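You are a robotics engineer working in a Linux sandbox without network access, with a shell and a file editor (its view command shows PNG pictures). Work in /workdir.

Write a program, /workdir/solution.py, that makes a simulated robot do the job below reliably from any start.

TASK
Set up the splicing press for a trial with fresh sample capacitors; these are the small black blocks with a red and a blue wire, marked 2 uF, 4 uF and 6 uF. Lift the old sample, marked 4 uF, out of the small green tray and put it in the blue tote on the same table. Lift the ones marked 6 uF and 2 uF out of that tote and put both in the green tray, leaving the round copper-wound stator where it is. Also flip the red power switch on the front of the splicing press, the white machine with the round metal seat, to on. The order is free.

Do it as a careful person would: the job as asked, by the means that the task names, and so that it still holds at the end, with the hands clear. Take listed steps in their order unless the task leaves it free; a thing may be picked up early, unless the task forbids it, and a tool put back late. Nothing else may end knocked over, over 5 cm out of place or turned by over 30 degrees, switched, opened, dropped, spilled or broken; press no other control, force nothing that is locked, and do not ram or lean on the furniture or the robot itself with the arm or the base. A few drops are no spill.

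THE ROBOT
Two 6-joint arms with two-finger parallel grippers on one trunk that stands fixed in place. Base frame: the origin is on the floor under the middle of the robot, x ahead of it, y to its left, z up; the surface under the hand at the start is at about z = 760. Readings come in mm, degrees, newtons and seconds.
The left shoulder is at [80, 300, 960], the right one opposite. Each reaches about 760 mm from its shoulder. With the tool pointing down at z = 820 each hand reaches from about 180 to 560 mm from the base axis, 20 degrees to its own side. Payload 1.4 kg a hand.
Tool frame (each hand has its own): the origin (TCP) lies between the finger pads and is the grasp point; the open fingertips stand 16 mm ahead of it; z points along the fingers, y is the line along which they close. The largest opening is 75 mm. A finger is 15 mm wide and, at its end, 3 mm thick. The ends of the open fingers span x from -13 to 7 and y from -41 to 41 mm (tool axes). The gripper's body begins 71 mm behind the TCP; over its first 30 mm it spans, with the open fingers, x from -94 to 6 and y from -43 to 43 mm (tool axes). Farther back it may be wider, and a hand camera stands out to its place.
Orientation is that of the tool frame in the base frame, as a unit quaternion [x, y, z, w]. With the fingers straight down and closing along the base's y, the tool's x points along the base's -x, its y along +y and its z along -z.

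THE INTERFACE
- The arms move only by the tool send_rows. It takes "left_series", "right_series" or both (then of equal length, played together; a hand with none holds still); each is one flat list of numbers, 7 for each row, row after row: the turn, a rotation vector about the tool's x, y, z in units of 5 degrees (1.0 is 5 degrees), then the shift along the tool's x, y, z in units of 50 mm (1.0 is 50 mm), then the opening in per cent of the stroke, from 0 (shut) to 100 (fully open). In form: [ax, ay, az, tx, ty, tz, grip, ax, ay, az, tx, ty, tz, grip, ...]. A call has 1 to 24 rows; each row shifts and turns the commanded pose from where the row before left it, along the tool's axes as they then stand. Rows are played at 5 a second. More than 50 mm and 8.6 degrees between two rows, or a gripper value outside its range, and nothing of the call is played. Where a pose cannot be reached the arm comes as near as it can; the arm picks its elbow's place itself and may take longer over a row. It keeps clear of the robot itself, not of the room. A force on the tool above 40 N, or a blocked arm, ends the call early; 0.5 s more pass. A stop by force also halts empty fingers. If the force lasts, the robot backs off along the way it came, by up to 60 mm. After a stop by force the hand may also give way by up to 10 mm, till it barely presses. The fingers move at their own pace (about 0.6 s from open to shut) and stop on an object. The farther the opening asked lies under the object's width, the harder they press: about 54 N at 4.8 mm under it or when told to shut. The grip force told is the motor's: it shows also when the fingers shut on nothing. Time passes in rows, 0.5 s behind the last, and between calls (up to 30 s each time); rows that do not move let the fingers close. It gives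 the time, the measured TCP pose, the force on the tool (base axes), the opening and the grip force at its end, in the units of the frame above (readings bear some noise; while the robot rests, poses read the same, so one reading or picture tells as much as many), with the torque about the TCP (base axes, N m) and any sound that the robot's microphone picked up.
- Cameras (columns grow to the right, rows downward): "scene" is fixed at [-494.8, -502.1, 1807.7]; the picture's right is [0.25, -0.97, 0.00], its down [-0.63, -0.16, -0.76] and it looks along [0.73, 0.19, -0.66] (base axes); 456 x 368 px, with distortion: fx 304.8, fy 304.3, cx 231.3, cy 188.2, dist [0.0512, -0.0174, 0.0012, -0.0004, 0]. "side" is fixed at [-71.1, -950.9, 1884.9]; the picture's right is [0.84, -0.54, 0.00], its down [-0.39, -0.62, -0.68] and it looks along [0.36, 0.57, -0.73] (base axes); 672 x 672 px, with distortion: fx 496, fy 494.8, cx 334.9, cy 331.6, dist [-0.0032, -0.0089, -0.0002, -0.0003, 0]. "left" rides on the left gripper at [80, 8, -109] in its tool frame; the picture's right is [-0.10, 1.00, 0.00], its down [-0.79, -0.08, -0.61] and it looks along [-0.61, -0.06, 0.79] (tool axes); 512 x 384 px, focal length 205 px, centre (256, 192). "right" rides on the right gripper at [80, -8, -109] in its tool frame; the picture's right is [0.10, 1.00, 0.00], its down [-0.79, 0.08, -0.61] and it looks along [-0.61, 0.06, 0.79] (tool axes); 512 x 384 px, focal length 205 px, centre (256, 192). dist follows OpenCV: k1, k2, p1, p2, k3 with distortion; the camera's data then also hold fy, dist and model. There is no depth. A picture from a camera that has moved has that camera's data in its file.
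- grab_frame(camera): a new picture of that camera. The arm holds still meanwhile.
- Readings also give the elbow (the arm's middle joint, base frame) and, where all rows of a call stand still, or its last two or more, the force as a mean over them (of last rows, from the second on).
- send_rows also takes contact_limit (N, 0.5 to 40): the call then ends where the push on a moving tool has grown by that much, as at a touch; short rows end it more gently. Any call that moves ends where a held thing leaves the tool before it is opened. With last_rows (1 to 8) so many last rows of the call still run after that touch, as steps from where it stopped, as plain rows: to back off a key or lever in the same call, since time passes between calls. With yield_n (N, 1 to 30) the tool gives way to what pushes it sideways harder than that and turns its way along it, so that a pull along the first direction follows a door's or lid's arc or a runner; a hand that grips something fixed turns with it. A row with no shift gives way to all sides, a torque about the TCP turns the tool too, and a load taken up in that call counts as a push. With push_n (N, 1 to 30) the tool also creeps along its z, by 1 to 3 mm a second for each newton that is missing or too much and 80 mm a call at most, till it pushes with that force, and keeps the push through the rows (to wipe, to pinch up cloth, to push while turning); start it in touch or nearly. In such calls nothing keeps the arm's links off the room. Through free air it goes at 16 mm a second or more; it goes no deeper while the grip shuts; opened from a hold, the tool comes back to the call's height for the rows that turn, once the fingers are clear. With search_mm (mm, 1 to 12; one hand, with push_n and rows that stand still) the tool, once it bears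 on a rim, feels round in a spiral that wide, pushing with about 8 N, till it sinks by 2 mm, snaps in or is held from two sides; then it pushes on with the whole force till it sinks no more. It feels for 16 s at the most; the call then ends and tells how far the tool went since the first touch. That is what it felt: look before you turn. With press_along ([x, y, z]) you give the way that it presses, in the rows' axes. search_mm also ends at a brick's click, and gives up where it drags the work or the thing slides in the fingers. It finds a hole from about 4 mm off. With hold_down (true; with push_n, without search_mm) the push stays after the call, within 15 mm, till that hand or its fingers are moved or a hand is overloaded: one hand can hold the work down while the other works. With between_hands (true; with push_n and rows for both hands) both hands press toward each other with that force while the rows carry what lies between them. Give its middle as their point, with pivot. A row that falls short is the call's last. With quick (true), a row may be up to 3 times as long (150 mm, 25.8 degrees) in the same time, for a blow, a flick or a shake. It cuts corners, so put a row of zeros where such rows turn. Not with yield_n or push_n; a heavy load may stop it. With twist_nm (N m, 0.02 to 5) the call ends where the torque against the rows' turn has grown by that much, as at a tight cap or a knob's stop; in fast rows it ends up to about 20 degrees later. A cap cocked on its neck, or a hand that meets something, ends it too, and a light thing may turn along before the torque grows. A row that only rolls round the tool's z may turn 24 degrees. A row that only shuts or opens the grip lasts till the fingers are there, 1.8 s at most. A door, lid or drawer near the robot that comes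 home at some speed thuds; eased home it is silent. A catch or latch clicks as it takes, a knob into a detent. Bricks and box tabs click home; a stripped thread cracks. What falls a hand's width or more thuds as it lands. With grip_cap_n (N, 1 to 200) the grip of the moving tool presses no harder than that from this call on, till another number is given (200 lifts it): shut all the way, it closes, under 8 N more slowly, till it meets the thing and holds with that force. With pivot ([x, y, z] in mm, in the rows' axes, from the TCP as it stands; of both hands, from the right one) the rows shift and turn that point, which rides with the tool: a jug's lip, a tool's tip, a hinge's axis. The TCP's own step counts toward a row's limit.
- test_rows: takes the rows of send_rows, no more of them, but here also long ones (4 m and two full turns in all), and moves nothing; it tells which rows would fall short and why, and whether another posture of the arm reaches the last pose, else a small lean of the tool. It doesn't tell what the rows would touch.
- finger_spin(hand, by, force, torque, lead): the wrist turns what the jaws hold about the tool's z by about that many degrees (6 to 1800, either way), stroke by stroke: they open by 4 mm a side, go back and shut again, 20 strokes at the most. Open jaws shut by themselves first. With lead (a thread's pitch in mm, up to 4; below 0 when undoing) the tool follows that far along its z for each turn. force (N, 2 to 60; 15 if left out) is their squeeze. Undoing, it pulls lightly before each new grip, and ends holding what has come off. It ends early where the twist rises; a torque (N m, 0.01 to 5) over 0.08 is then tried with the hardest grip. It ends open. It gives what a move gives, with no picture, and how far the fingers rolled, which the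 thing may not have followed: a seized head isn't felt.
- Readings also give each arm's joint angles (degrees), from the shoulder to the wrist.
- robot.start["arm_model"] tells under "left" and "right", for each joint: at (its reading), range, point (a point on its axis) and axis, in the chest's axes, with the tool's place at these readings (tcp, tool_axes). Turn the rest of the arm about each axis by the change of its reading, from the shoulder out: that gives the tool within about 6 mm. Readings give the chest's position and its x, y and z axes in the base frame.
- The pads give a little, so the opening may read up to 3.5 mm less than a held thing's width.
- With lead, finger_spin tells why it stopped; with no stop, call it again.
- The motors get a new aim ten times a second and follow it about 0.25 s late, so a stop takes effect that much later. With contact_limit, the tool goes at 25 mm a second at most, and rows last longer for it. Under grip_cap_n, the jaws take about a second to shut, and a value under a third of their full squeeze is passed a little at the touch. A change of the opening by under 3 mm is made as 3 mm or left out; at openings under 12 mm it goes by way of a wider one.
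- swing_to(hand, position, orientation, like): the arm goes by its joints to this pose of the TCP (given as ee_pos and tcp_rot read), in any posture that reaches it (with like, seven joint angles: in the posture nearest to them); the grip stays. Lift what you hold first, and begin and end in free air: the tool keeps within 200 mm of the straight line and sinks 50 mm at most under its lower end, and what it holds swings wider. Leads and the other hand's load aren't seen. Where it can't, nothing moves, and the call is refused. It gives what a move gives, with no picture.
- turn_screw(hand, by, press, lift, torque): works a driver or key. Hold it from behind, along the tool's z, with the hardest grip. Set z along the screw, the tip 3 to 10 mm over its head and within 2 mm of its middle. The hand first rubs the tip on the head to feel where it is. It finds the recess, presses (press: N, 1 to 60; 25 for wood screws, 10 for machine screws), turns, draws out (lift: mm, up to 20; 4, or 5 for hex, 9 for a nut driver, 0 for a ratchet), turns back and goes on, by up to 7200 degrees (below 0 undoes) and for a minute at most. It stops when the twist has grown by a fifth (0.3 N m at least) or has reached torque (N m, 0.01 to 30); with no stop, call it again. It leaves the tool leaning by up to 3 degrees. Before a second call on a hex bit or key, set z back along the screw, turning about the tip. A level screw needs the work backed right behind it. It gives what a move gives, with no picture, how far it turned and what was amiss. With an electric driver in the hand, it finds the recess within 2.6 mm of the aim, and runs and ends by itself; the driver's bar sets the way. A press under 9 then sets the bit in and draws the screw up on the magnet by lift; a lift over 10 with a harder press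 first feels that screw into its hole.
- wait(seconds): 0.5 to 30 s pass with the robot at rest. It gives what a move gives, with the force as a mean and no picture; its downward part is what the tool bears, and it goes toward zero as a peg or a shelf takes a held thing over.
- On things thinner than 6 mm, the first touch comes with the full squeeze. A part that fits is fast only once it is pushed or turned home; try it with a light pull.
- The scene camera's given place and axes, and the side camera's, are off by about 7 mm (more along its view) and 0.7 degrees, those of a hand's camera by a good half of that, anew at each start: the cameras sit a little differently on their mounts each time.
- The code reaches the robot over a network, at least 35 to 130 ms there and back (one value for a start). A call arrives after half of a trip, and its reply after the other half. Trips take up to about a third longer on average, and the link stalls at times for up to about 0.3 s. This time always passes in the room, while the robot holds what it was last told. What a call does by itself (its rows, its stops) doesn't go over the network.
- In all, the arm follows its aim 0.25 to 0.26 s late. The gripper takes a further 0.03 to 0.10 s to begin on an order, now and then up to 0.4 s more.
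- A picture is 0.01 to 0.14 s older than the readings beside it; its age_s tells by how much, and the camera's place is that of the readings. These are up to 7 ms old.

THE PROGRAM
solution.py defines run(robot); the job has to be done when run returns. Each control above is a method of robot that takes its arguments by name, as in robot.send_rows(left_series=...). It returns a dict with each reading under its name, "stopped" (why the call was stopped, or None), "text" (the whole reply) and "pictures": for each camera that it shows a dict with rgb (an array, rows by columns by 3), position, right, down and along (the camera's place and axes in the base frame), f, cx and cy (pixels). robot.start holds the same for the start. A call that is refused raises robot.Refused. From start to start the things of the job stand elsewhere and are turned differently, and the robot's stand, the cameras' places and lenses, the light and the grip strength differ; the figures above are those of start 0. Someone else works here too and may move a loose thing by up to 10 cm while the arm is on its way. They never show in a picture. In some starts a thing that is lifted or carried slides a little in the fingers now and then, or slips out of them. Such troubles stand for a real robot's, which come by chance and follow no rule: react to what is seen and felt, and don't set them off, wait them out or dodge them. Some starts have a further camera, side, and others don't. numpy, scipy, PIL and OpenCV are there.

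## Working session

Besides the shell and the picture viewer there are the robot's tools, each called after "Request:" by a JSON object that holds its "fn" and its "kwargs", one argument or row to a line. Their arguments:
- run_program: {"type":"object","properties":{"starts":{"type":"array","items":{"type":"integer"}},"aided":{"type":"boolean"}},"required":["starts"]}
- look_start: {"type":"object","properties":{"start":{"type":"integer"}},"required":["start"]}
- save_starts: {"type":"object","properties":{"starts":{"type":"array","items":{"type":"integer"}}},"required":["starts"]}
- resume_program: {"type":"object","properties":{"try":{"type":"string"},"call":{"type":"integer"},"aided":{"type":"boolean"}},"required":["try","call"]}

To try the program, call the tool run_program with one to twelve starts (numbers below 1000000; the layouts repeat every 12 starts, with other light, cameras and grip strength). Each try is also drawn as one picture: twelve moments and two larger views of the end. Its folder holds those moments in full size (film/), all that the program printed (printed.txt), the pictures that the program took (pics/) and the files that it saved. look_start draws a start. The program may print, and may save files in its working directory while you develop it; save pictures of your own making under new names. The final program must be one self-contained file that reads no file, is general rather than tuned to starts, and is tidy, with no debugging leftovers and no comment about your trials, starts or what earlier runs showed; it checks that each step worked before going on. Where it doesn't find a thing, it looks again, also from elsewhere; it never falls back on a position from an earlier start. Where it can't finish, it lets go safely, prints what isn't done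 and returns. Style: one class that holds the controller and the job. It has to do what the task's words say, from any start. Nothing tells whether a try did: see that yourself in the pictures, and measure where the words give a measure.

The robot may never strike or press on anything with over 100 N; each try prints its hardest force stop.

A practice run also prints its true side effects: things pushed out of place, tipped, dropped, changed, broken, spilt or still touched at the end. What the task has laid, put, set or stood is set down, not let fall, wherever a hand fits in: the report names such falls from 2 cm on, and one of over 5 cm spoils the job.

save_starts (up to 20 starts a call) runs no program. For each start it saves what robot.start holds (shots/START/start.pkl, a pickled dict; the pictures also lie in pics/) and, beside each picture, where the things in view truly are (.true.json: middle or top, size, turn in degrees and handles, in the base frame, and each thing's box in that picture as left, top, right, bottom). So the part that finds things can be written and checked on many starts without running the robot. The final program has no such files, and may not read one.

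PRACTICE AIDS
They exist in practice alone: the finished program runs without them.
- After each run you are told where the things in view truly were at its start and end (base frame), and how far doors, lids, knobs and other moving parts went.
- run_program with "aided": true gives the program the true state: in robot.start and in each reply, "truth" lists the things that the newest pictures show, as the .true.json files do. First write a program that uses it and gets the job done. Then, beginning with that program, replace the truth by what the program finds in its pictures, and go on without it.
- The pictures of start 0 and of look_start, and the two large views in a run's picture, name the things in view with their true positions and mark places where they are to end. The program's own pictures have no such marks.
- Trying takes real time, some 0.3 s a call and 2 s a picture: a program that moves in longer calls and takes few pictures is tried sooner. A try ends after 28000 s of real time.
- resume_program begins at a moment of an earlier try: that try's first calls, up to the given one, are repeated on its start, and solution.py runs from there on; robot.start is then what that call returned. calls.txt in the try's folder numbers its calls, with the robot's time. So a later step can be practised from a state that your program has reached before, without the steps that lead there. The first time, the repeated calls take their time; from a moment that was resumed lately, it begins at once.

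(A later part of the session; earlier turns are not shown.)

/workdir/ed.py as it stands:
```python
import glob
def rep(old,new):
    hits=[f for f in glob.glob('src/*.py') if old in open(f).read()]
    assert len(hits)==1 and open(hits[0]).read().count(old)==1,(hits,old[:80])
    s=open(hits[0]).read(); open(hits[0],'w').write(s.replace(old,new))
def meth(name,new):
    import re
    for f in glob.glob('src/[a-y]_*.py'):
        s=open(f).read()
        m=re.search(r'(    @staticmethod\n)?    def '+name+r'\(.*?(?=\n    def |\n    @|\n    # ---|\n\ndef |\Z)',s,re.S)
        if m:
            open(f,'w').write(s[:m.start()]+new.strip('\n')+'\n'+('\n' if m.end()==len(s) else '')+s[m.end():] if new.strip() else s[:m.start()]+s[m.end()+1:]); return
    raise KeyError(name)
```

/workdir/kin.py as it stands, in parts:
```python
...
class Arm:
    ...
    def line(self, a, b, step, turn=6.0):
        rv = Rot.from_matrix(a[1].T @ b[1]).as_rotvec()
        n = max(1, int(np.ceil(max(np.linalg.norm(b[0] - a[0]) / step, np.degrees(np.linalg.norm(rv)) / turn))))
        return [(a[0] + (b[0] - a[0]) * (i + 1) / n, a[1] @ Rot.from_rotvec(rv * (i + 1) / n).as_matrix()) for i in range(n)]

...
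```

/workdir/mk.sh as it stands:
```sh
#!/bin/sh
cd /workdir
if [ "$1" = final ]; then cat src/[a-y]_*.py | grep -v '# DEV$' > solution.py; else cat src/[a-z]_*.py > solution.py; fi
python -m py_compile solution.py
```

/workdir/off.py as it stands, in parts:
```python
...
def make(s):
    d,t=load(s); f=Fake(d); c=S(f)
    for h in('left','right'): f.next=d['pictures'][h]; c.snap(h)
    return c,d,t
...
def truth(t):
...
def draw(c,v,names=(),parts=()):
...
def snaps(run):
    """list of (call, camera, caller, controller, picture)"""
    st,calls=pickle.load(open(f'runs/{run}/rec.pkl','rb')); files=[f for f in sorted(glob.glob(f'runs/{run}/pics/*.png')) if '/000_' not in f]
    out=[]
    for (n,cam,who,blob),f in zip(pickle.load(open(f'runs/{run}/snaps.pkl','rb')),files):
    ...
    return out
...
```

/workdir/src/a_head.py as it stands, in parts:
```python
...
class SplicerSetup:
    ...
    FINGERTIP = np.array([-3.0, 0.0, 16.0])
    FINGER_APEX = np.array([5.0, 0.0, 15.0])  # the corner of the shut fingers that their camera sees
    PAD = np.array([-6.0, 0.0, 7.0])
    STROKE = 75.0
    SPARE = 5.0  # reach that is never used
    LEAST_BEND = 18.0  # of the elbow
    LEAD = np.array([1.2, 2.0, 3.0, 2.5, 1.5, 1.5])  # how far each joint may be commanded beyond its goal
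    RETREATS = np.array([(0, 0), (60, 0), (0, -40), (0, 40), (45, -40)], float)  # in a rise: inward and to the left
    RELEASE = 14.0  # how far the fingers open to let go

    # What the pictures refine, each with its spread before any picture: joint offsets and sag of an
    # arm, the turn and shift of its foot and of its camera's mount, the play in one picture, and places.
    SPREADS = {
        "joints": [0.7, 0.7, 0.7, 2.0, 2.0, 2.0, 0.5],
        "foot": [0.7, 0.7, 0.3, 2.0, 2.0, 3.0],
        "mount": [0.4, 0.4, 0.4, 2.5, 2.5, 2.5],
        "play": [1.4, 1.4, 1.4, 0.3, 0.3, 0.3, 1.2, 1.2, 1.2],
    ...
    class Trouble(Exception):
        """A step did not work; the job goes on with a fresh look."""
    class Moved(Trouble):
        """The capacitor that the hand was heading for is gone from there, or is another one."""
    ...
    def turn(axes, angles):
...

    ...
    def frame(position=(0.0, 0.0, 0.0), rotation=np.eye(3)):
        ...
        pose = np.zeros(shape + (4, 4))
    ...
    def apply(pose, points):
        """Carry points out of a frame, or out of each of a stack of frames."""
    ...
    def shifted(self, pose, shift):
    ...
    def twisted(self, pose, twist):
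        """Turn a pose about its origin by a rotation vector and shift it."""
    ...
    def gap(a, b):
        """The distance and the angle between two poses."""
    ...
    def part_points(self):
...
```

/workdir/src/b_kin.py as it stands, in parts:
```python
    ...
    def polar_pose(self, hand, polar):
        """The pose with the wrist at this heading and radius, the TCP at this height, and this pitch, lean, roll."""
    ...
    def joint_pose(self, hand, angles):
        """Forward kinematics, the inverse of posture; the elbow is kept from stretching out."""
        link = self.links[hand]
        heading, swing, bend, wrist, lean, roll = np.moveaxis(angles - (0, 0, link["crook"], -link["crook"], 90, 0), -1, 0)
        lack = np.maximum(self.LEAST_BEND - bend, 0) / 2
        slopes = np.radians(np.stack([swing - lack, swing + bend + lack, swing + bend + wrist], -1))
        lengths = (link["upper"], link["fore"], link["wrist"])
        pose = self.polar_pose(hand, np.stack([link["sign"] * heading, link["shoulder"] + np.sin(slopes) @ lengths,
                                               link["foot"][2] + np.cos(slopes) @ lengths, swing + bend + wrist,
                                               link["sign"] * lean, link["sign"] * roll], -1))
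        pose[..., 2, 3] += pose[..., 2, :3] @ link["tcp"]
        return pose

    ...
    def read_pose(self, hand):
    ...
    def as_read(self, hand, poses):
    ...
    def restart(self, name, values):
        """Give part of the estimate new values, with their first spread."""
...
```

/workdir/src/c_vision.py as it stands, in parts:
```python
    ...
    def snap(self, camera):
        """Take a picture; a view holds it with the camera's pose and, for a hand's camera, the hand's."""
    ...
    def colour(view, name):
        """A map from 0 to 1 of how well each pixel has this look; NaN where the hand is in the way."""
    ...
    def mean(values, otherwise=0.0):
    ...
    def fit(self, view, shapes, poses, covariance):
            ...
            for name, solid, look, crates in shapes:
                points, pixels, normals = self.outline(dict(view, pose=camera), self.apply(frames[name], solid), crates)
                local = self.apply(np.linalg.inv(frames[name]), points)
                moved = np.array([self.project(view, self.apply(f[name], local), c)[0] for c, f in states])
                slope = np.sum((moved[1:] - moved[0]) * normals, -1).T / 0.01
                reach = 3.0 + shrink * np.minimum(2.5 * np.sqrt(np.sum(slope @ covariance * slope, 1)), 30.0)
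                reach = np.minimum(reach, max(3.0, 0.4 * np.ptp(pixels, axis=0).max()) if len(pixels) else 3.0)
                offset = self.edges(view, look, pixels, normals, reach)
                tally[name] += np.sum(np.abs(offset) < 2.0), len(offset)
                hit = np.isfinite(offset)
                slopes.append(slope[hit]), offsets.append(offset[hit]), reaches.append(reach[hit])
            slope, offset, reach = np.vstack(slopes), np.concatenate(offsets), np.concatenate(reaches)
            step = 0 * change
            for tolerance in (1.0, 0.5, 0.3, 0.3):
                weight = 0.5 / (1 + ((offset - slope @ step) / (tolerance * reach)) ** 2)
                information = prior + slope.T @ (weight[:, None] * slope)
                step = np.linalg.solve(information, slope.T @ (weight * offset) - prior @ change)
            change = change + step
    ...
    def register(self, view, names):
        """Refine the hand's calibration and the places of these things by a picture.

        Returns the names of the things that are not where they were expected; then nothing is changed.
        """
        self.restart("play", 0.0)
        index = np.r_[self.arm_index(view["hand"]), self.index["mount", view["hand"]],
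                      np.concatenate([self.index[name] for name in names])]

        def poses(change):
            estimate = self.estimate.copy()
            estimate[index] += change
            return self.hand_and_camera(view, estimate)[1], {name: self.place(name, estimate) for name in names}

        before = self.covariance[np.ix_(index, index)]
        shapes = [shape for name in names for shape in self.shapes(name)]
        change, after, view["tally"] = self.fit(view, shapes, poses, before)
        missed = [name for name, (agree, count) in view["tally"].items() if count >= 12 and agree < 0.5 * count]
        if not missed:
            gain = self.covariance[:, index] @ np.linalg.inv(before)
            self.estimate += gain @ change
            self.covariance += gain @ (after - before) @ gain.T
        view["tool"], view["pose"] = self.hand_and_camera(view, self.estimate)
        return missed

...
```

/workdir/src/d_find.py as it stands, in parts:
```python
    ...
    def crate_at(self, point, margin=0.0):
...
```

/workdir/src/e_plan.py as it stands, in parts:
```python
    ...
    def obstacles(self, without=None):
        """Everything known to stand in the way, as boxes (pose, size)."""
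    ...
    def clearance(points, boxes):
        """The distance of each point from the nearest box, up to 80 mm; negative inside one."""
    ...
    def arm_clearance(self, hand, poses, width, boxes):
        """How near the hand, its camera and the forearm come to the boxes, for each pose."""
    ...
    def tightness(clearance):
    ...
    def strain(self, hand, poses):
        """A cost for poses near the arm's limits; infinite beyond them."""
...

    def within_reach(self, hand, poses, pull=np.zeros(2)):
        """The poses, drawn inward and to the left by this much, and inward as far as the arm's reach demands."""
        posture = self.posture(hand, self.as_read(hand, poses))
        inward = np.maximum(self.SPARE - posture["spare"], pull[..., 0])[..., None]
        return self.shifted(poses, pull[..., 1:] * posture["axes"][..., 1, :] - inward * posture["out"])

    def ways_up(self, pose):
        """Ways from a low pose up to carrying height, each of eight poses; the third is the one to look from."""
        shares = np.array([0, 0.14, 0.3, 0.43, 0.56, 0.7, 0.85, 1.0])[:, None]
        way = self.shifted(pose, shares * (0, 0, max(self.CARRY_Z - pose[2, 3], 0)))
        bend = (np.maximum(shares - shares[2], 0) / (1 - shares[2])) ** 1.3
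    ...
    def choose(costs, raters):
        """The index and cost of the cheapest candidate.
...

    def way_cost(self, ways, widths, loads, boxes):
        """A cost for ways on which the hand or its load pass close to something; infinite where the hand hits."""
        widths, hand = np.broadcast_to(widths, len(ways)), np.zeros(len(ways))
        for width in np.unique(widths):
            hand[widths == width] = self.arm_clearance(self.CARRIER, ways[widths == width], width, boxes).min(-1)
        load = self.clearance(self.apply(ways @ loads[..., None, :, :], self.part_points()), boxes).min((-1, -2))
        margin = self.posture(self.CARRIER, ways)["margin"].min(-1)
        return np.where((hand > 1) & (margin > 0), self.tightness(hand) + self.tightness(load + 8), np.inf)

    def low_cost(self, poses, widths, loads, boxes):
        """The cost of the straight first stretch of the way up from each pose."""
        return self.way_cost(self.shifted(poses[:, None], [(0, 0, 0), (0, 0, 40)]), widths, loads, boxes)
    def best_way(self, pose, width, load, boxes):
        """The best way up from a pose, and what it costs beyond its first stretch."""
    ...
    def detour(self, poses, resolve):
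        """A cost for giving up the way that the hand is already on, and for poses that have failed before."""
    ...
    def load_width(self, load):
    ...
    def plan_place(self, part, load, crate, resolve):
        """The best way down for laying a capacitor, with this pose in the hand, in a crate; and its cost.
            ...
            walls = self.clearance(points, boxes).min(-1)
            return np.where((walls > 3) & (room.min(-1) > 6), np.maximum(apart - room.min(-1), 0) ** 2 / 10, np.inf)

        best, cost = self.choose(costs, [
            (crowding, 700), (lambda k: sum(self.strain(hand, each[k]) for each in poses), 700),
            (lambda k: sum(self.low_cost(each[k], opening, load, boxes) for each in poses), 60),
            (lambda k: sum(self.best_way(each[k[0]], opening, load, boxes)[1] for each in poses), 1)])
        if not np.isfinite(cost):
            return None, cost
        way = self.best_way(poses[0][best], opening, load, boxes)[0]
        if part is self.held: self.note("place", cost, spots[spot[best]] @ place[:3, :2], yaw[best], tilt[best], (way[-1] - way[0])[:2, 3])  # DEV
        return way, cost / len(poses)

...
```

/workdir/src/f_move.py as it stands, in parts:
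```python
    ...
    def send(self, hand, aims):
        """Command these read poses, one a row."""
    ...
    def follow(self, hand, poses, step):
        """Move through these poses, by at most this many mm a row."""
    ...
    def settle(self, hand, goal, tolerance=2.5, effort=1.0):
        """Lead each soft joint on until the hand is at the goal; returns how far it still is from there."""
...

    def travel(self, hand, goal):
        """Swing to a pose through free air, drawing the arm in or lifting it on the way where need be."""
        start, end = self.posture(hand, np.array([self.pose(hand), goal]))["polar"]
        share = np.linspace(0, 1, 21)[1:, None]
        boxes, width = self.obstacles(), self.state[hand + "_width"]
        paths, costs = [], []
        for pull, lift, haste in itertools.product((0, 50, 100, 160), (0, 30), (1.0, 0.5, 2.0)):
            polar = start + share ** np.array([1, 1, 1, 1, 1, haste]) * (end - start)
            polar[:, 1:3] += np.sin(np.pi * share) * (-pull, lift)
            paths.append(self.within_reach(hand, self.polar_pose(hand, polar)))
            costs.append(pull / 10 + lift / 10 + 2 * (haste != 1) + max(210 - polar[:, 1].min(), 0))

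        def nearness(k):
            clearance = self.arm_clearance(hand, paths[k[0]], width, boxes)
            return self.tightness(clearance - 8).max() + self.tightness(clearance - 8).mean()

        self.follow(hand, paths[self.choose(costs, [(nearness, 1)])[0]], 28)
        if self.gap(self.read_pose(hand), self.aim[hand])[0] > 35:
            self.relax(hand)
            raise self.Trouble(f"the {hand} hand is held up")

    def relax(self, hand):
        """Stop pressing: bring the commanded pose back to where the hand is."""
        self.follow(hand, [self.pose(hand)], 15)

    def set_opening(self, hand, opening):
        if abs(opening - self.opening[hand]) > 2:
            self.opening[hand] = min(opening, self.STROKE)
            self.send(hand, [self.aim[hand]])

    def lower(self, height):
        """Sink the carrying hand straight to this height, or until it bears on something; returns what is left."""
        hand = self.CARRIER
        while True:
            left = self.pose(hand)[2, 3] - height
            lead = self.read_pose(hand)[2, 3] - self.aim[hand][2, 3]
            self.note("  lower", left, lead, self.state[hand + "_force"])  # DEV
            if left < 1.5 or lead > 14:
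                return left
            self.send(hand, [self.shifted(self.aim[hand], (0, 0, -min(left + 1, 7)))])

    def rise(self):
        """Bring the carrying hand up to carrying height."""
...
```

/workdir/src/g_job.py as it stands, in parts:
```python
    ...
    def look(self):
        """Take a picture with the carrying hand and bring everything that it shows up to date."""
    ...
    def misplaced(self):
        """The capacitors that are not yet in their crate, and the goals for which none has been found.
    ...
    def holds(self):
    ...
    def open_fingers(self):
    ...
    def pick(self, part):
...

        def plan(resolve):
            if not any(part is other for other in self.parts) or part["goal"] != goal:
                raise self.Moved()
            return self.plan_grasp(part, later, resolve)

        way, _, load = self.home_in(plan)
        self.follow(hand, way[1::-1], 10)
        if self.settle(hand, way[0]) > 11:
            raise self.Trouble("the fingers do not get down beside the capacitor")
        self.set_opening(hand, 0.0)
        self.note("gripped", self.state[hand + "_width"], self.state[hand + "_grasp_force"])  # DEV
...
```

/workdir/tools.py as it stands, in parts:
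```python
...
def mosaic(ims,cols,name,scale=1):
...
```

```bash
cd /workdir && grep -v "   z" runs/010_start0/printed.txt | cut -c1-110 | head -14; tail -30 runs/010_start0/log.txt | cut -c1-140; ls runs/010_start0/*.jpg | tail -3
```

```text
before [('box capac', array([ 447., -369.,  777.]), 135.0, 0), ('box capac', array([ 332., -611.,  777.]), 29.
   dragged [-24.4  25.1  -0. ] [-11.9  19.6  -2.7] [14.1 -5.8  8.3] [3.2, -1.9, 3.1]
after [('box capac', array([ 435., -352.,  777.]), 135.0, 0), ('box capac', array([ 332., -611.,  777.]), 29.0
before [('box capac', array([ 435., -352.,  777.]), 135.0, 0), ('box capac', array([ 332., -611.,  777.]), 29.
   dragged [ 24.5 -25.    0. ] [ 24.1 -18.5  -2.9] [ 1.4  5.5 11.5] [-5.9, 2.6, 4.6]
after [('box capac', array([ 459., -367.,  777.]), 135.0, 0), ('box capac', array([ 332., -611.,  777.]), 29.0
before [('box capac', array([ 459., -367.,  777.]), 135.0, 0), ('box capac', array([ 332., -611.,  777.]), 29.
   dragged [-8.4 -8.5  0. ] [-0.  -3.2 -2.4] [10.4  4.5  8.4] [3.3, 1.2, 3.5]
after [('box capac', array([ 459., -367.,  777.]), 135.0, 0), ('box capac', array([ 332., -611.,  777.]), 29.0
before [('box capac', array([ 459., -367.,  777.]), 135.0, 0), ('box capac', array([ 332., -611.,  777.]), 29.
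   dragged [ 25.2 -24.3   0. ] [ 1.2 -9.5  5.1] [-22.2  13.7  16.5] [-19.2, 3.5, 3.5]
Traceback (most recent call last):
  File "solution.py", line 1482, in run
    try: SplicerSetup(r).run()
cpu 6 calls 80
runs/010_start0/ov13.jpg
runs/010_start0/ov14.jpg
runs/010_start0/ov15.jpg
```

```bash
cd /workdir && python - <<'EOF'
import re,glob,ast
for f in sorted(glob.glob('runs/00[89]*/log.txt')):
    for l in open(f):
        m=re.search(r"view.*(\{.*\})",l)
        if m:
            d=ast.literal_eval(m.group(1))
            if any(c>=8 and a<0.62*c for a,c in d.values()): print(f[5:18],l.strip()[:120])
EOF
python -c "
from off import *
c,d,t=make(0); print(c.links['right'])"
```

```text
008_start11/l 152.0 view 107 right [ 555.2 -394.4 835.1] {'tote': [10, 17], 'tray': [41, 51]} #24
008_start2/lo 153.1 view 107 right [ 477.2 -459.3 921.6] {'tote': [47, 59], 'tray': [29, 48]} #23
009_start104/ 43.9 view 33 right [ 576.7 -367.4 828.3] {'tote': [13, 19], 'tray': [36, 72]} #10
009_start104/ 92.1 view 70 right [ 558.4 -422.7 827.1] {'tote': [36, 36], 'tray': [36, 61]} #17
009_start104/ 103.1 view 81 right [ 537.7 -418.5 921.5] {'tote': [39, 39], 'tray': [29, 47]} #18
009_start108/ 43.5 view 33 right [ 474.9 -343.  833.8] {'tote': [0, 0], 'tray': [33, 69]} #10
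{'foot': array([  60.1, -299.9,  960.1]), 'shoulder': np.float64(20.00024999843751), 'upper': np.float64(263.9934279485003), 'fore': np.float64(252.24204645538381), 'crook': np.float64(13.759040354763528), 'wrist': np.float64(73.91662706000018), 'tcp': array([ 44. ,   0. , 166.4]), 'range': array([[-148.,  173.],
       [ -88.,  118.],
       [   2.,  175.],
       [ -88.,   88.],
       [   2.,  178.],
       [-118.,  118.]]), 'sign': np.float64(1.0)}
```

```bash
cd /workdir && python - <<'EOF'
from off import *
ims=[]
for run,calls in (('009_start108',(33,)),('009_start104',(33,70))):
  for n,cam,who,c in snaps(run):
    if n in calls:
        v=c.snap(cam); print(c.register(v,c.CRATES),v['tally'],c.mat)
        ims+= [draw(c,v,c.CRATES), np.uint8(np.repeat(np.nan_to_num(c.colour(v,'tray'))[...,None],3,2)*255)]
mosaic([ims[i] for i in (0,2,4,1,3,5)],3,'v/a.png')
EOF
```

```text
['tray'] {'tote': array([0., 0.]), 'tray': array([33., 69.])} 0.5181843042373657
[] {'tote': array([13., 19.]), 'tray': array([36., 72.])} 0.4932544231414795
[] {'tote': array([36., 36.]), 'tray': array([36., 61.])} 0.4932544231414795
```

View /workdir/v/a.png

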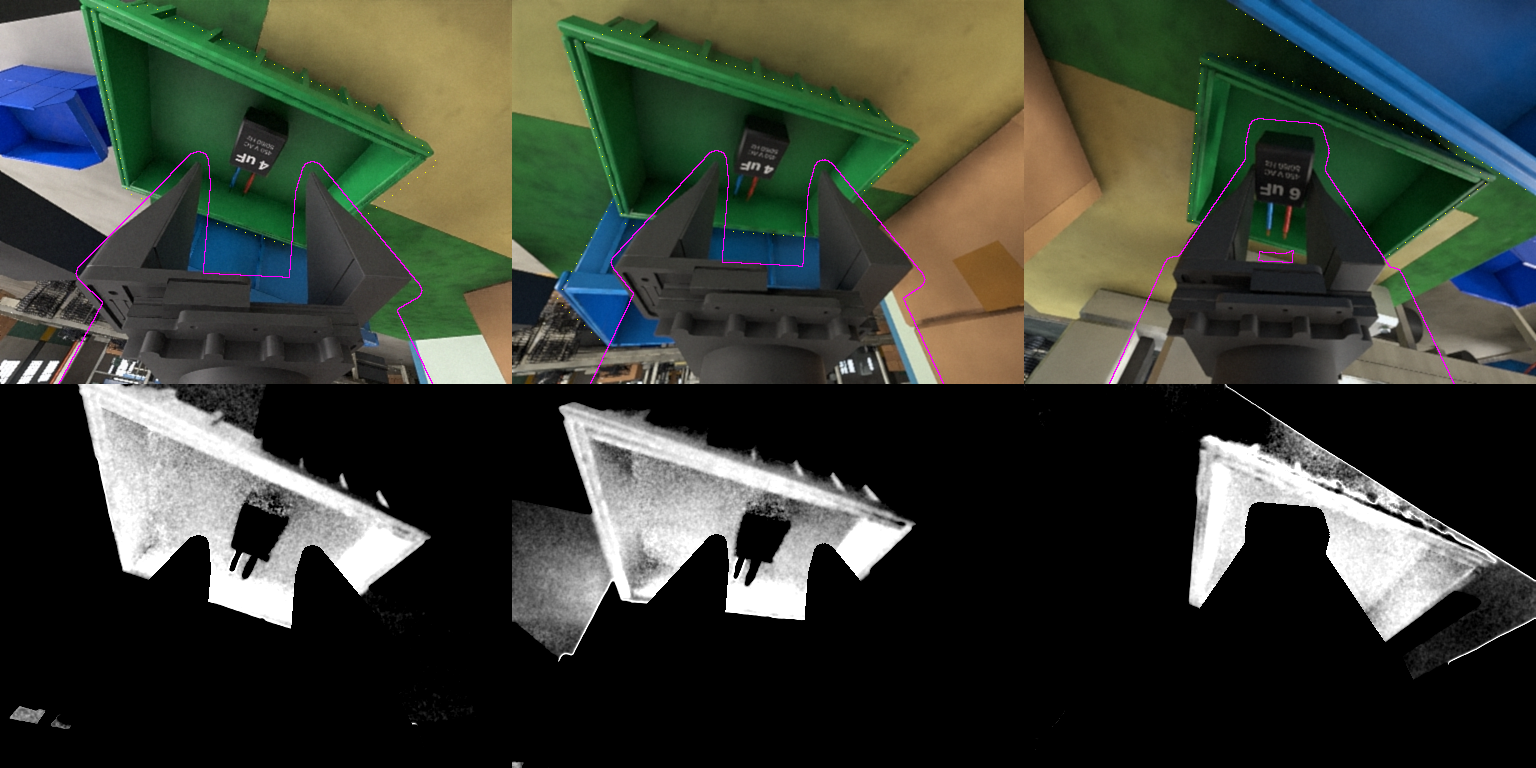

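```bash
cd /workdir && cp -r src /tmp/src_009 && cat > e.py <<'EOF'
from ed import *
# --- vision tolerance
rep("""                tally[name] += np.sum(np.abs(offset) < 2.0), len(offset)
""","""                lit = points[:, 2] > self.TABLE + 2
                tally[name] += np.sum(np.abs(offset[lit]) < 2.0), np.sum(lit)
""")
rep("if count >= 12 and agree < 0.5 * count]","if agree < 0.5 * count - 4]")
# --- joint limits
rep('''        """Forward kinematics, the inverse of posture; the elbow is kept from stretching out."""
        link = self.links[hand]
        heading, swing, bend, wrist, lean, roll = np.moveaxis(angles - (0, 0, link["crook"], -link["crook"], 90, 0), -1, 0)
        lack = np.maximum(self.LEAST_BEND - bend, 0) / 2
        slopes = np.radians(np.stack([swing - lack, swing + bend + lack, swing + bend + wrist], -1))
''','''        """Forward kinematics, the inverse of posture; joints stay in their range, and the elbow stays bent."""
        link = self.links[hand]
        lack = np.maximum(self.LEAST_BEND + link["crook"] - angles[..., 2:3], 0)
        angles = np.clip(angles + lack * (0, -0.5, 1, -0.5, 0, 0), *(link["range"] + (0.5, -0.5)).T)
        heading, swing, bend, wrist, lean, roll = np.moveaxis(angles - (0, 0, link["crook"], -link["crook"], 90, 0), -1, 0)
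        slopes = np.radians(np.stack([swing, swing + bend, swing + bend + wrist], -1))
''')
meth("within_reach",'''
    def within_reach(self, hand, poses, pull=np.zeros(2)):
        """The poses, drawn inward and to the left by this much; farther in, and tipped out, as the joints demand."""
        posture = self.posture(hand, self.as_read(hand, poses))
        side, inward = posture["axes"][..., 1, :], np.maximum(self.SPARE - posture["spare"], pull[..., 0])[..., None]
        poses = self.shifted(poses, pull[..., 1:] * side - inward * posture["out"])
        wrist = self.posture(hand, self.as_read(hand, poses))["angles"][..., 3:4]
        excess = np.maximum(wrist + 5 - self.links[hand]["range"][3, 1], 0)
        return self.twisted(poses, np.concatenate([-0.6 * excess * side, 0 * side], -1))
''')
meth("way_cost",'''
    def way_cost(self, ways, widths, loads, boxes):
        """A cost for ways on which the hand or its load pass close to something; infinite where the hand hits."""
        widths, hand, load = np.broadcast_to(widths, len(ways)), np.zeros(len(ways)), np.inf
        for width in np.unique(widths):
            hand[widths == width] = self.arm_clearance(self.CARRIER, ways[widths == width], width, boxes).min(-1)
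        if loads is not None:
            load = self.clearance(self.apply(ways @ loads[..., None, :, :], self.part_points()), boxes).min((-1, -2))
        margin = self.posture(self.CARRIER, ways)["margin"].min(-1)
        return np.where((hand > 1) & (margin > 0), self.tightness(hand) + self.tightness(load + 8), np.inf)
''')
meth("plan_grasp",'''
    def grips(self, pose):
        """All ways to grip a capacitor that lies so: the hand's poses, its openings, the load in it, and costs."""
        axis = 0 if abs(pose[2, 0]) < 0.7 else 2
        width, half = self.BLOCK[axis], np.abs(pose[2, :3]) @ self.BLOCK / 2
        flip, nod, lean, skew, slide, room = np.array(list(itertools.product(
            (0, 180), range(-30, 31, 10), range(-21, 22, 7), (0, -14, 14), (0, -9, 9), (30, 20, 12))), float).T
        yaw = np.degrees(np.arctan2(pose[1, axis], pose[0, axis])) - 90 + flip
        openings = np.minimum(width + room + 0.6 * np.abs(skew), self.STROKE)
        rotation = self.turn("ZXY", np.column_stack([yaw + skew, lean, 180 + nod]))
        position = pose[:3, 3] + slide[:, None] * np.cross(pose[:3, axis], (0, 0, 1)) - rotation @ self.PAD
        lowest = rotation[:, 2] @ self.FINGERTIP - 10 * np.abs(rotation[:, 2, 0]) - openings / 2 * np.abs(rotation[:, 2, 1])
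        position[:, 2] = pose[2, 3] + half - 22 - np.abs(lean) / 7 - lowest
        poses = self.frame(position, rotation)
        squared = self.turn("ZY", np.column_stack([yaw, 180 + nod]))
        loads = np.linalg.inv(self.frame(self.apply(poses, self.PAD) - squared @ self.PAD, squared)) @ pose
        costs = nod ** 2 / 70 + lean ** 2 / 14 + skew ** 2 / 25 + np.abs(slide) / 3 + (30 - room) ** 2 / 22
        self.kinds = np.array([flip, nod, lean, skew, slide, room]).T  # DEV
        return poses, openings, loads, costs

    def plan_grasp(self, part, later, resolve):
        """The best way down to a capacitor, with the opening, its pose in the hand, and the cost.

        The dict later keeps, from one call to the next, what each kind of grip costs when laying it down.
        """
        poses, openings, loads, costs = self.grips(part["pose"])
        boxes = self.obstacles(without=part)

        def onward(k):
            load = loads[k[0]]
            grip = (*np.round(8 * load[:3, :3].ravel()), np.round(load[0, 3] / 7))
            if grip not in later:
                later[grip] = np.clip(self.plan_place(part, load, part["goal"], 0)["cost"] - 20, 0, 120)
            return later[grip]

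        def way(k):
            return self.best_way(poses[k], openings[k], loads[k], boxes)

        best, cost = self.choose(costs + self.detour(poses, resolve) + self.strain(self.CARRIER, poses), [
            (lambda k: self.low_cost(poses[k], openings[k], loads[k], boxes), 60), (lambda k: way(k[0])[1], 1), (onward, 1)])
        if not np.isfinite(cost):
            return {"cost": cost}
        self.note("grasp", cost - onward([best]), onward([best]), self.kinds[best], (way(best)[0][-1] - poses[best])[:2, 3])  # DEV
        return {"way": way(best)[0], "opening": openings[best], "load": loads[best], "cost": cost - onward([best])}

    def way_out(self, pose, boxes):
        """The shift that brings a hemmed-in capacitor to where it is easy to grip, and the cost of that grip."""
        shifts = np.array([self.turn("z", yaw) @ (length, 0, 0) for yaw in range(0, 360, 15) for length in (25, 42, 60)])
        sweep = self.apply(pose, self.part_points()) + np.linspace(0, 1, 6)[:, None, None] * shifts[:, None, None]
        room = self.clearance(sweep, boxes).min(-1)
        grips = self.grips(pose)
        poses, openings, loads, costs = (each[grips[3] < 9] for each in grips)

        def gripping(k):
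            moved = self.shifted(poses, shifts[k[0]])
            return min(self.choose(costs + self.strain(self.CARRIER, moved),
                                   [(lambda j: self.low_cost(moved[j], openings[j], loads[j], boxes), 20)])[1], 60)

        squeeze = np.maximum(min(room[0, 0], 5) - room.min(1), 0)
        best, cost = self.choose(np.linalg.norm(shifts, axis=1) / 12 + squeeze ** 2 + np.maximum(40 - room[:, -1], 0) / 6,
                                 [(gripping, 1)])
        return shifts[best], cost

    def plan_slide(self, part, resolve):
        """The best way down onto a capacitor for sliding it out with the shut fingers, with the shift and the cost."""
        hand, pose, boxes = self.CARRIER, part["pose"], self.obstacles(without=part)
        shift, gripping = self.way_out(pose, boxes)
        yaw, lean, nod = np.array(list(itertools.product(range(0, 360, 15), range(-36, 37, 12), range(-36, 37, 12)))).T
        rotation = self.turn("ZXY", np.column_stack([yaw, lean, 180 + nod]))
        tip = self.FINGERTIP - np.sign(np.round(rotation[:, 2, :1], 3)) * (10, 0, 0)
        top = pose[:3, 3] + (0, 0, np.abs(pose[2, :3]) @ self.BLOCK / 2)
        first = self.frame(top - (rotation @ tip[..., None])[..., 0], rotation)
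        both = (first, self.shifted(first, shift))
        best, cost = self.choose((nod + 12) ** 2 / 120 + lean ** 2 / 90 + self.detour(first, resolve), [
            (lambda k: sum(self.strain(hand, each[k]) for each in both), 1200),
            (lambda k: sum(self.low_cost(each[k], 0.0, None, boxes) for each in both), 60),
            (lambda k: self.best_way(first[k[0]], 0.0, None, boxes)[1], 1)])
        self.note("slide", cost, gripping, shift, [yaw[best], lean[best], nod[best]])  # DEV
        return {"way": self.best_way(first[best], 0.0, None, boxes)[0], "opening": 0.0, "shift": shift,
                "cost": self.SLIDING + cost + gripping}

    def plan_pick(self, part, later, resolve):
        """Grip a capacitor where it lies, or first slide it out, whichever is safer."""
        plans = [self.plan_grasp(part, later, resolve)]
        if plans[0]["cost"] > self.SLIDING + 20:
            plans.append(self.plan_slide(part, resolve))
        return min(plans, key=lambda plan: plan["cost"])
''')
rep("""            return None, cost
        way = self.best_way(poses[0][best], opening, load, boxes)[0]""","""            return {"cost": cost}
        way = self.best_way(poses[0][best], opening, load, boxes)[0]""")
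rep("return way, cost / len(poses)",'return {"way": way, "opening": 0.0, "cost": cost / len(poses)}')
rep("    RELEASE = 14.0","    SLIDING = 8.0  # what it costs in planning to slide a capacitor before gripping it\n    RELEASE = 14.0")
# --- moving
meth("travel",'''
    def travel(self, hand, goal):
        """Swing to a pose through free air, drawing the arm in or lifting it on the way where need be."""
        start, end = self.posture(hand, np.array([self.pose(hand), goal]))["polar"]
        time = np.linspace(0, 1, 25)[1:, None]
        share, plateau = (1 - np.cos(np.pi * time)) / 2, np.minimum(1, 5 * np.minimum(time, 1 - time))
        boxes, width = self.obstacles(), self.state[hand + "_width"]
        paths, costs = [], []
        for pull, lift, haste in itertools.product((0, 50, 100, 160), (0, 25, 50), (1.0, 0.5, 2.0)):
            polar = start + share ** np.array([1, 1, 1, 1, 1, haste]) * (end - start)
            polar[:, 1:3] += np.hstack([-pull * np.sin(np.pi * share), lift * plateau])
            paths.append(self.within_reach(hand, self.polar_pose(hand, polar)))
            costs.append(pull / 10 + lift / 10 + 2 * (haste != 1) + max(210 - polar[:, 1].min(), 0))

        def nearness(k):
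            path = paths[k[0]]
            cost = self.tightness(self.arm_clearance(hand, path, width, boxes) - 8)
            if self.held and hand == self.CARRIER:
                points = self.apply(path @ self.held["load"], self.part_points()) - (0, 0, self.DANGLE)
                cost = cost + self.tightness(self.clearance(points, boxes).min(-1))
            return cost.max() + 3 * cost.mean()

        best = self.choose(costs, [(nearness, 1)])[0]
        self.note("travel", list(itertools.product((0, 50, 100, 160), (0, 25, 50), (1.0, 0.5, 2.0)))[best], nearness([best]))  # DEV
        self.follow(hand, paths[best], 28)
        if self.gap(self.read_pose(hand), self.aim[hand])[0] > 35:
            self.relax(hand)
            raise self.Trouble(f"the {hand} hand is held up")

    def shove(self, shift):
        """Shift the carrying hand's commanded pose slowly in a straight line."""
        hand = self.CARRIER
        shares = np.linspace(0, 1, int(np.linalg.norm(shift) / 7.1) + 2)[1:, None]
        self.send(hand, self.joint_pose(hand, self.posture(hand, self.shifted(self.aim[hand], shares * shift))["angles"]))
''')
rep("            self.send(hand, [self.shifted(self.aim[hand], (0, 0, -min(left + 1, 7)))])","            self.shove((0, 0, -min(left + 1, 7)))")
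rep("    RELEASE = 14.0","    DANGLE = 55.0  # how much lower than planned a load may hang\n    RELEASE = 14.0")
# --- job
meth("home_in",'''
    def home_in(self, planner):
        """Come down to just above a planned pose, looking and planning anew at each stop; returns the last plan."""
        hand = self.CARRIER
        for stop in range(9):
            plan = planner(stop)
            if not np.isfinite(plan["cost"]):
                raise self.Trouble("there is no room for the hand")
            way, here = plan["way"], self.pose(hand)
            (near, turned), (above, _) = self.gap(here, way[2]), self.gap(here, way[-1])
            if stop and near < 22 and turned < 17:
                self.trying = way[0]
                self.set_opening(hand, plan["opening"])
                self.follow(hand, way[2:3], 12)
                self.settle(hand, way[2], 4.0)
                return plan
            if stop and above < 90 and turned < 25:
                self.trying = way[0]
                self.opening[hand] = plan["opening"]
                self.follow(hand, way[-1:], 20)
                self.follow(hand, way[:1:-1], 12)
                if self.settle(hand, way[2], 6.0) > 12:
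                    raise self.Trouble("something is in the hand's way")
            else:
                self.rise()
                self.opening[hand] = 0.0
                self.travel(hand, way[-1])
            self.look()
        raise self.Trouble("the way down keeps changing")
''')
meth("pick",'''
    def slide(self, part, way, shift):
        """Set the shut fingers lightly on a capacitor's block and draw it along."""
        hand, over = self.CARRIER, self.shifted(way[0], (0, 0, 8))
        self.follow(hand, [way[1], over], 10)
        if self.settle(hand, over) > 8:
            raise self.Trouble("the fingers do not get down onto the capacitor")
        self.shove((0, 0, -19))
        self.note("  pressed", (self.pose(hand) - way[0])[:3, 3], self.state[hand + "_force"])  # DEV
        self.shove(shift)
        for _ in range(2):
            left = (shift + (way[0] - self.pose(hand))[:3, 3]) * (1, 1, 0)
            self.note("  slid", left, (self.pose(hand) - way[0])[:3, 3], self.state[hand + "_force"])  # DEV
            if np.linalg.norm(left) > 5:
                self.shove(left * min(1, 12 / np.linalg.norm(left)))
        part.update(pose=self.shifted(part["pose"], (self.pose(hand) - way[0])[:3, 3] * (1, 1, 0)), quality=0.1)
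        self.failed.append(way[0])
        self.relax(hand)
        self.rise()
        self.look()

    def grasp(self, part, way, load):
        """Grip a capacitor by the sides of its block and lift it."""
        hand = self.CARRIER
        self.follow(hand, way[1::-1], 10)
        if self.settle(hand, way[0]) > 11:
            raise self.Trouble("the fingers do not get down beside the capacitor")
        self.set_opening(hand, 0.0)
        self.note("gripped", self.state[hand + "_width"], self.state[hand + "_grasp_force"])  # DEV
        if not -6 < self.state[hand + "_width"] - self.load_width(load) < 9:
            self.open_fingers()
            raise self.Trouble("the fingers did not close on the block")
        self.parts = [other for other in self.parts if other is not part]
        self.held, self.trying = dict(part, load=load), None
        self.follow(hand, way[1:], 12)

    def pick(self, part):
        """Take a capacitor up; one that lies too close to something is slid out first."""
        goal, later = part["goal"], {}

        def planner(resolve):
            if not any(part is other for other in self.misplaced()[0]) or part["goal"] != goal:
                raise self.Moved()
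            return self.plan_pick(part, later, resolve)

        for _ in range(4):
            plan = self.home_in(planner)
            if "load" in plan:
                return self.grasp(part, plan["way"], plan["load"])
            self.slide(part, plan["way"], plan["shift"])
        raise self.Trouble("a capacitor does not slide out")
''')
rep('''        def plan(resolve):
            if not self.holds():
                raise self.Trouble("the capacitor has left the fingers")
            way = self.plan_place(part, part["load"], crate, resolve)[0]
            if way is None:
                raise self.Trouble(f"there is no room in the {crate}")
            return way, 0.0, None

        way = self.home_in(plan)[0]
''','''        def planner(resolve):
            if not self.holds():
                raise self.Trouble("the capacitor has left the fingers")
            return self.plan_place(part, part["load"], crate, resolve)

        way = self.home_in(planner)["way"]
''')
EOF
python e.py && ./mk.sh && cat > t16.py <<'EOF'
from off import *
import sys
rng=np.random.default_rng(int(sys.argv[1]))
N=[]
S.note=lambda s,*a: N.append(a)
for s in map(int,sys.argv[2:]):
    c,d,t=make(s); T=truth(t)
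    for n in('tote','tray','press'): c.restart(n,T[n]); c.found.add(n)
    c.stator=T['stator']*(1,1,0)+(0,0,789)
    for k in (0,0,1,2,1,2):
        c.parts=[dict(pose=p,goal=g) for p,g in zip(T['caps'],('tote','tray','tray'))]
        p=c.parts[k]; cr=c.crate_at(p['pose'][:3,3]); best=None
        for it in range(3000):
            a=rng.uniform(0,360); P=c.twisted(p['pose'],np.r_[0,0,rng.uniform(-10,10),c.turn('z',a)@(rng.uniform(50,100),0,0)])
            cl=c.clearance(c.apply(P,c.part_points()),c.obstacles(p))
            if cl.min()>0.5 and c.crate_at(P[:3,3])==cr and (cl[:36].min()<12 or it>2500): break
        p['pose']=P; N.clear(); t0=time.time()
        if k: c.parts=c.parts[1:]
        plan=c.plan_pick(p,{},0); t1=time.time()-t0
        f=lambda x: np.round(x,0) if isinstance(x,(float,np.ndarray,list)) else x
        out='%d %s gap %.0f t%.0f'%(s,cr,cl[:36].min(),t1)
        if np.isfinite(plan['cost']): out+=' cl %.0f'%c.arm_clearance('right',plan['way'],plan['opening'],c.obstacles(p)).min()
        else: out+=' NONE'
        if 'shift' in plan:
            p['pose']=c.shifted(P,plan['shift']); N.append(('->',)); plan=c.plan_pick(p,{},0)
            if 'shift' in plan: out+=' AGAIN'
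        print(out,*[f(x) for a in N for x in a[:5-(a[0]=='grasp')]],flush=True)
EOF
cat > p16.sh <<'EOF'
export OMP_NUM_THREADS=1 OPENBLAS_NUM_THREADS=1
for s in "0 1 2 19 8" "4 5 6 9 11"; do python t16.py $1 $s > "/tmp/o_$s.txt" 2>&1 & done; wait; cat /tmp/o_*.txt | sed 's/  */ /g; s/\.0*\([] ]\)/\1/g; s/\[ /[/g'; rm /tmp/o_*
EOF
time sh p16.sh 1
```

```text
Traceback (most recent call last):
 File "/workdir/t16.py", line 19, in <module>
 plan=c.plan_pick(p,{},0); t1=time.time()-t0
 File "<string>", line 1029, in plan_pick
 File "<string>", line 984, in plan_grasp
 File "<string>", line 911, in choose
 File "<string>", line 985, in <lambda>
 File "<string>", line 982, in way
 File "<string>", line 930, in best_way
 File "<string>", line 895, in ways_up
 File "<string>", line 888, in within_reach
ValueError: all the input arrays must have same number of dimensions, but the array at index 0 has 3 dimension(s) and the array at index 1 has 2 dimension(s)
Traceback (most recent call last):
 File "/workdir/t16.py", line 19, in <module>
 plan=c.plan_pick(p,{},0); t1=time.time()-t0
 File "<string>", line 1029, in plan_pick
 File "<string>", line 984, in plan_grasp
 File "<string>", line 911, in choose
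 File "<string>", line 985, in <lambda>
 File "<string>", line 982, in way
 File "<string>", line 930, in best_way
 File "<string>", line 895, in ways_up
 File "<string>", line 888, in within_reach
ValueError: all the input arrays must have same number of dimensions, but the array at index 0 has 3 dimension(s) and the array at index 1 has 2 dimension(s)
real	0m1.031s
user	0m1.472s
sys	0m0.121s
```

```bash
cd /workdir && python - <<'EOF'
from ed import *
rep("np.concatenate([-0.6 * excess * side, 0 * side], -1))","-0.6 * excess * np.concatenate([side, 0 * side], -1))")
EOF
time sh p16.sh 1
```

```text
0 tray gap 11 t1 cl 28 grasp 71 0 [180 10 -7 14 -9 12] slide 0 23 [13 -22 0] [255 0 -12] -> grasp 16 0 [180 0 0 14 0 30]
0 tray gap 2 t1 cl 2 grasp 64 0 [180 10 0 0 -9 30] slide 24 50 [-58 -16 0] [315 12 -36]
0 tote gap 2 t0 cl 10 slide 16 18 [-42 42 0] [45 -24 -12] -> grasp 19 1 [0 -30 7 0 -9 30]
0 tote gap 5 t1 cl 16 grasp 106 0 [0 -30 21 0 -9 20] slide 4 11 [-30 52 0] [210 12 0] -> grasp 19 1 [0 -30 -7 0 -9 30]
0 tote gap 10 t1 cl 15 grasp 98 0 [0 -30 -21 14 -9 30] slide 3 8 [-30 52 0] [210 12 -12] -> grasp 20 1 [0 -30 -7 0 -9 30]
<string>:932: RuntimeWarning: invalid value encountered in scalar subtract
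0 tote gap 2 t0 NONE slide inf 68 [22 12 0] [0 -36 -36]
1 tray gap 2 t0 cl 2 grasp 101 0 [180 20 21 0 -9 30] slide 32 68 [-18 18 0] [270 24 -12]
1 tray gap 3 t0 NONE slide inf 64 [-30 -30 0] [0 -36 -36]
1 tote gap 1 t1 cl 4 grasp 50 27 [180 0 0 0 -9 30] slide 26 17 [41 11 0] [330 -24 -12]
1 tote gap 7 t2 cl 17 grasp 1 22 [180 0 0 0 0 30]
1 tote gap 8 t2 cl 19 grasp 40 26 [0 -10 14 0 9 20] slide 0 3 [-24 6 0] [60 0 -12] -> grasp 5 22 [0 -10 0 0 0 30]
1 tote gap 9 t2 cl 15 grasp 1 22 [180 0 0 0 0 30]
2 tray gap 2 t1 cl 7 grasp 38 0 [0 0 -7 0 9 30] slide 19 46 [-18 18 0] [0 -24 -12]
2 tray gap 1 t1 cl 10 grasp 31 0 [0 10 -7 0 0 30] slide 0 29 [0 42 0] [330 0 -12]
2 tote gap 8 t0 cl 16 grasp 1 0 [180 0 0 0 0 30]
2 tote gap 3 t0 cl 22 grasp 11 0 [180 0 0 0 -9 30]
2 tote gap 9 t0 cl 18 grasp 3 0 [180 0 0 0 -9 30]
2 tote gap 10 t0 cl 13 grasp 12 0 [180 0 7 0 0 20]
19 tray gap 1 t1 cl 5 slide 36 25 [-58 -16 0] [330 -12 -36] -> grasp 9 0 [180 0 0 14 0 30]
19 tray gap 3 t1 cl 5 grasp 44 0 [0 -10 7 0 9 30] slide 18 49 [18 -18 0] [30 -24 -12]
19 tote gap 8 t1 cl 12 grasp 21 26 [180 0 0 14 0 30]
19 tote gap 1 t2 cl 16 grasp 61 25 [180 0 7 14 0 30] slide 4 6 [-36 -21 0] [210 12 0] -> grasp 17 0 [180 -10 7 14 9 30]
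19 tote gap 12 t1 cl 18 grasp 20 25 [180 0 -7 14 0 30]
19 tote gap 1 t0 cl 7 AGAIN slide 72 63 [-42 42 0] [225 36 -12] -> grasp 29 5 [180 -10 14 0 -9 30] slide 7 6 [-58 16 0] [300 12 -24]
8 tray gap 3 t0 cl 11 grasp 126 0 [180 0 21 14 -9 12] slide 12 60 [-58 16 0] [315 12 -24] -> grasp 21 0 [180 0 0 14 0 30]
8 tray gap 1 t0 NONE slide inf 26 [-36 -21 0] [0 -36 -36]
8 tote gap 4 t0 cl 19 grasp 15 0 [180 10 -7 0 -9 30]
8 tote gap 2 t1 cl 7 grasp 86 5 [180 0 21 0 -9 12] slide 31 25 [-16 -58 0] [225 -24 12] -> grasp 1 0 [180 -10 0 0 0 30]
8 tote gap 8 t0 cl 17 grasp 2 1 [180 10 0 0 0 30]
8 tote gap 2 t0 cl 14 slide 5 5 [-30 -52 0] [270 12 0] -> grasp 1 1 [180 10 0 0 0 30]
4 tray gap 11 t1 cl 27 grasp 62 0 [180 10 -14 0 0 12] slide 0 18 [42 -42 0] [285 0 -12] -> grasp 14 0 [0 -20 -7 0 -9 30]
4 tray gap 1 t1 cl 13 grasp 112 0 [180 30 14 14 9 30] slide 20 25 [-58 16 0] [270 36 -24] -> grasp 9 0 [0 -20 0 0 -9 30]
4 tote gap 9 t1 cl 17 grasp 34 0 [180 0 -14 14 9 20] slide 0 8 [21 -36 0] [225 0 -12] -> grasp 1 0 [180 0 0 0 0 30]
<string>:932: RuntimeWarning: invalid value encountered in scalar subtract
4 tote gap 3 t0 NONE slide inf 38 [-60 0 0] [0 -36 -36]
4 tote gap 3 t0 cl 16 grasp 11 0 [180 0 0 0 -9 30]
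4 tote gap 11 t0 cl 27 grasp 29 0 [180 0 14 0 -9 20] slide 8 8 [-52 30 0] [225 24 0] -> grasp 2 0 [180 10 0 0 0 30]
5 tray gap 1 t2 cl 5 grasp 49 0 [0 0 -7 0 9 30] slide 10 35 [-52 -30 0] [315 -12 -24]
5 tray gap 10 t2 cl 20 slide 0 26 [30 -30 0] [270 0 -12] -> grasp 16 0 [0 -10 0 0 0 30]
5 tote gap 9 t0 cl 17 grasp 2 0 [180 0 0 0 0 30]
5 tote gap 1 t1 cl 4 slide 38 22 [41 11 0] [330 -24 0] -> grasp 11 0 [180 0 0 -14 0 30]
5 tote gap 8 t0 cl 17 grasp 11 0 [180 0 -7 0 0 30]
5 tote gap 9 t1 cl 22 grasp 15 0 [180 0 7 0 -9 30]
6 tray gap 3 t1 cl 5 grasp 37 0 [0 0 0 0 9 30] slide 19 46 [18 -18 0] [45 0 -12]
6 tray gap 1 t1 cl 8 grasp 93 0 [0 -30 0 -14 0 30] slide 20 36 [16 -58 0] [315 12 -24] -> grasp 12 0 [0 -20 7 0 -9 30]
6 tote gap 11 t1 cl 14 grasp 19 21 [0 -10 7 0 9 30]
6 tote gap 9 t0 cl 20 grasp 73 0 [0 -30 14 0 -9 30] slide 6 9 [-30 52 0] [195 24 -12] -> grasp 4 0 [0 -10 0 0 -9 30]
6 tote gap 5 t0 cl 24 grasp 115 0 [0 -30 21 0 -9 12] slide 6 16 [-52 30 0] [30 -24 -12] -> grasp 9 0 [0 -20 0 0 -9 30]
6 tote gap 8 t0 cl 22 grasp 120 0 [0 -30 21 -14 -9 12] slide 6 9 [-30 52 0] [30 -24 -12] -> grasp 4 0 [0 -10 0 0 -9 30]
9 tray gap 1 t0 NONE slide inf 25 [-60 0 0] [0 -36 -36]
9 tray gap 1 t1 cl 7 grasp 39 0 [0 -10 0 0 9 30] slide 1 32 [0 42 0] [315 0 -24]
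9 tote gap 2 t0 cl 10 slide 18 31 [-52 30 0] [45 -24 -12] -> grasp 13 0 [0 -20 0 0 -9 30]
9 tote gap 6 t1 cl 16 slide 2 8 [42 42 0] [45 0 0] -> grasp 4 34 [0 -10 0 0 0 30]
9 tote gap 1 t0 cl 8 slide 24 34 [-42 42 0] [210 24 -12] -> grasp 13 0 [0 -20 0 0 -9 30]
9 tote gap 2 t0 cl 12 slide 9 13 [16 58 0] [45 -12 0] -> grasp 12 0 [0 -20 -7 0 -9 30]
11 tray gap 4 t0 cl 11 grasp 120 0 [0 -30 -21 14 -9 20] slide 16 50 [-58 16 0] [270 24 -12] -> grasp 12 0 [0 -20 0 0 -9 30]
11 tray gap 2 t1 cl 6 grasp 51 0 [0 0 -14 0 9 30] slide 22 42 [-12 22 0] [0 -24 -12]
11 tote gap 9 t0 cl 15 grasp 8 0 [180 0 -7 0 -9 30]
11 tote gap 4 t0 cl 20 grasp 51 0 [180 0 21 0 -9 30] slide 10 20 [-52 30 0] [225 24 0] -> grasp 14 2 [180 0 14 0 0 30]
11 tote gap 5 t0 cl 17 grasp 7 0 [180 0 0 0 -9 30]
11 tote gap 7 t0 cl 16 grasp 9 0 [180 0 7 0 -9 30]
real	0m37.156s
user	0m57.957s
sys	0m0.229s
```

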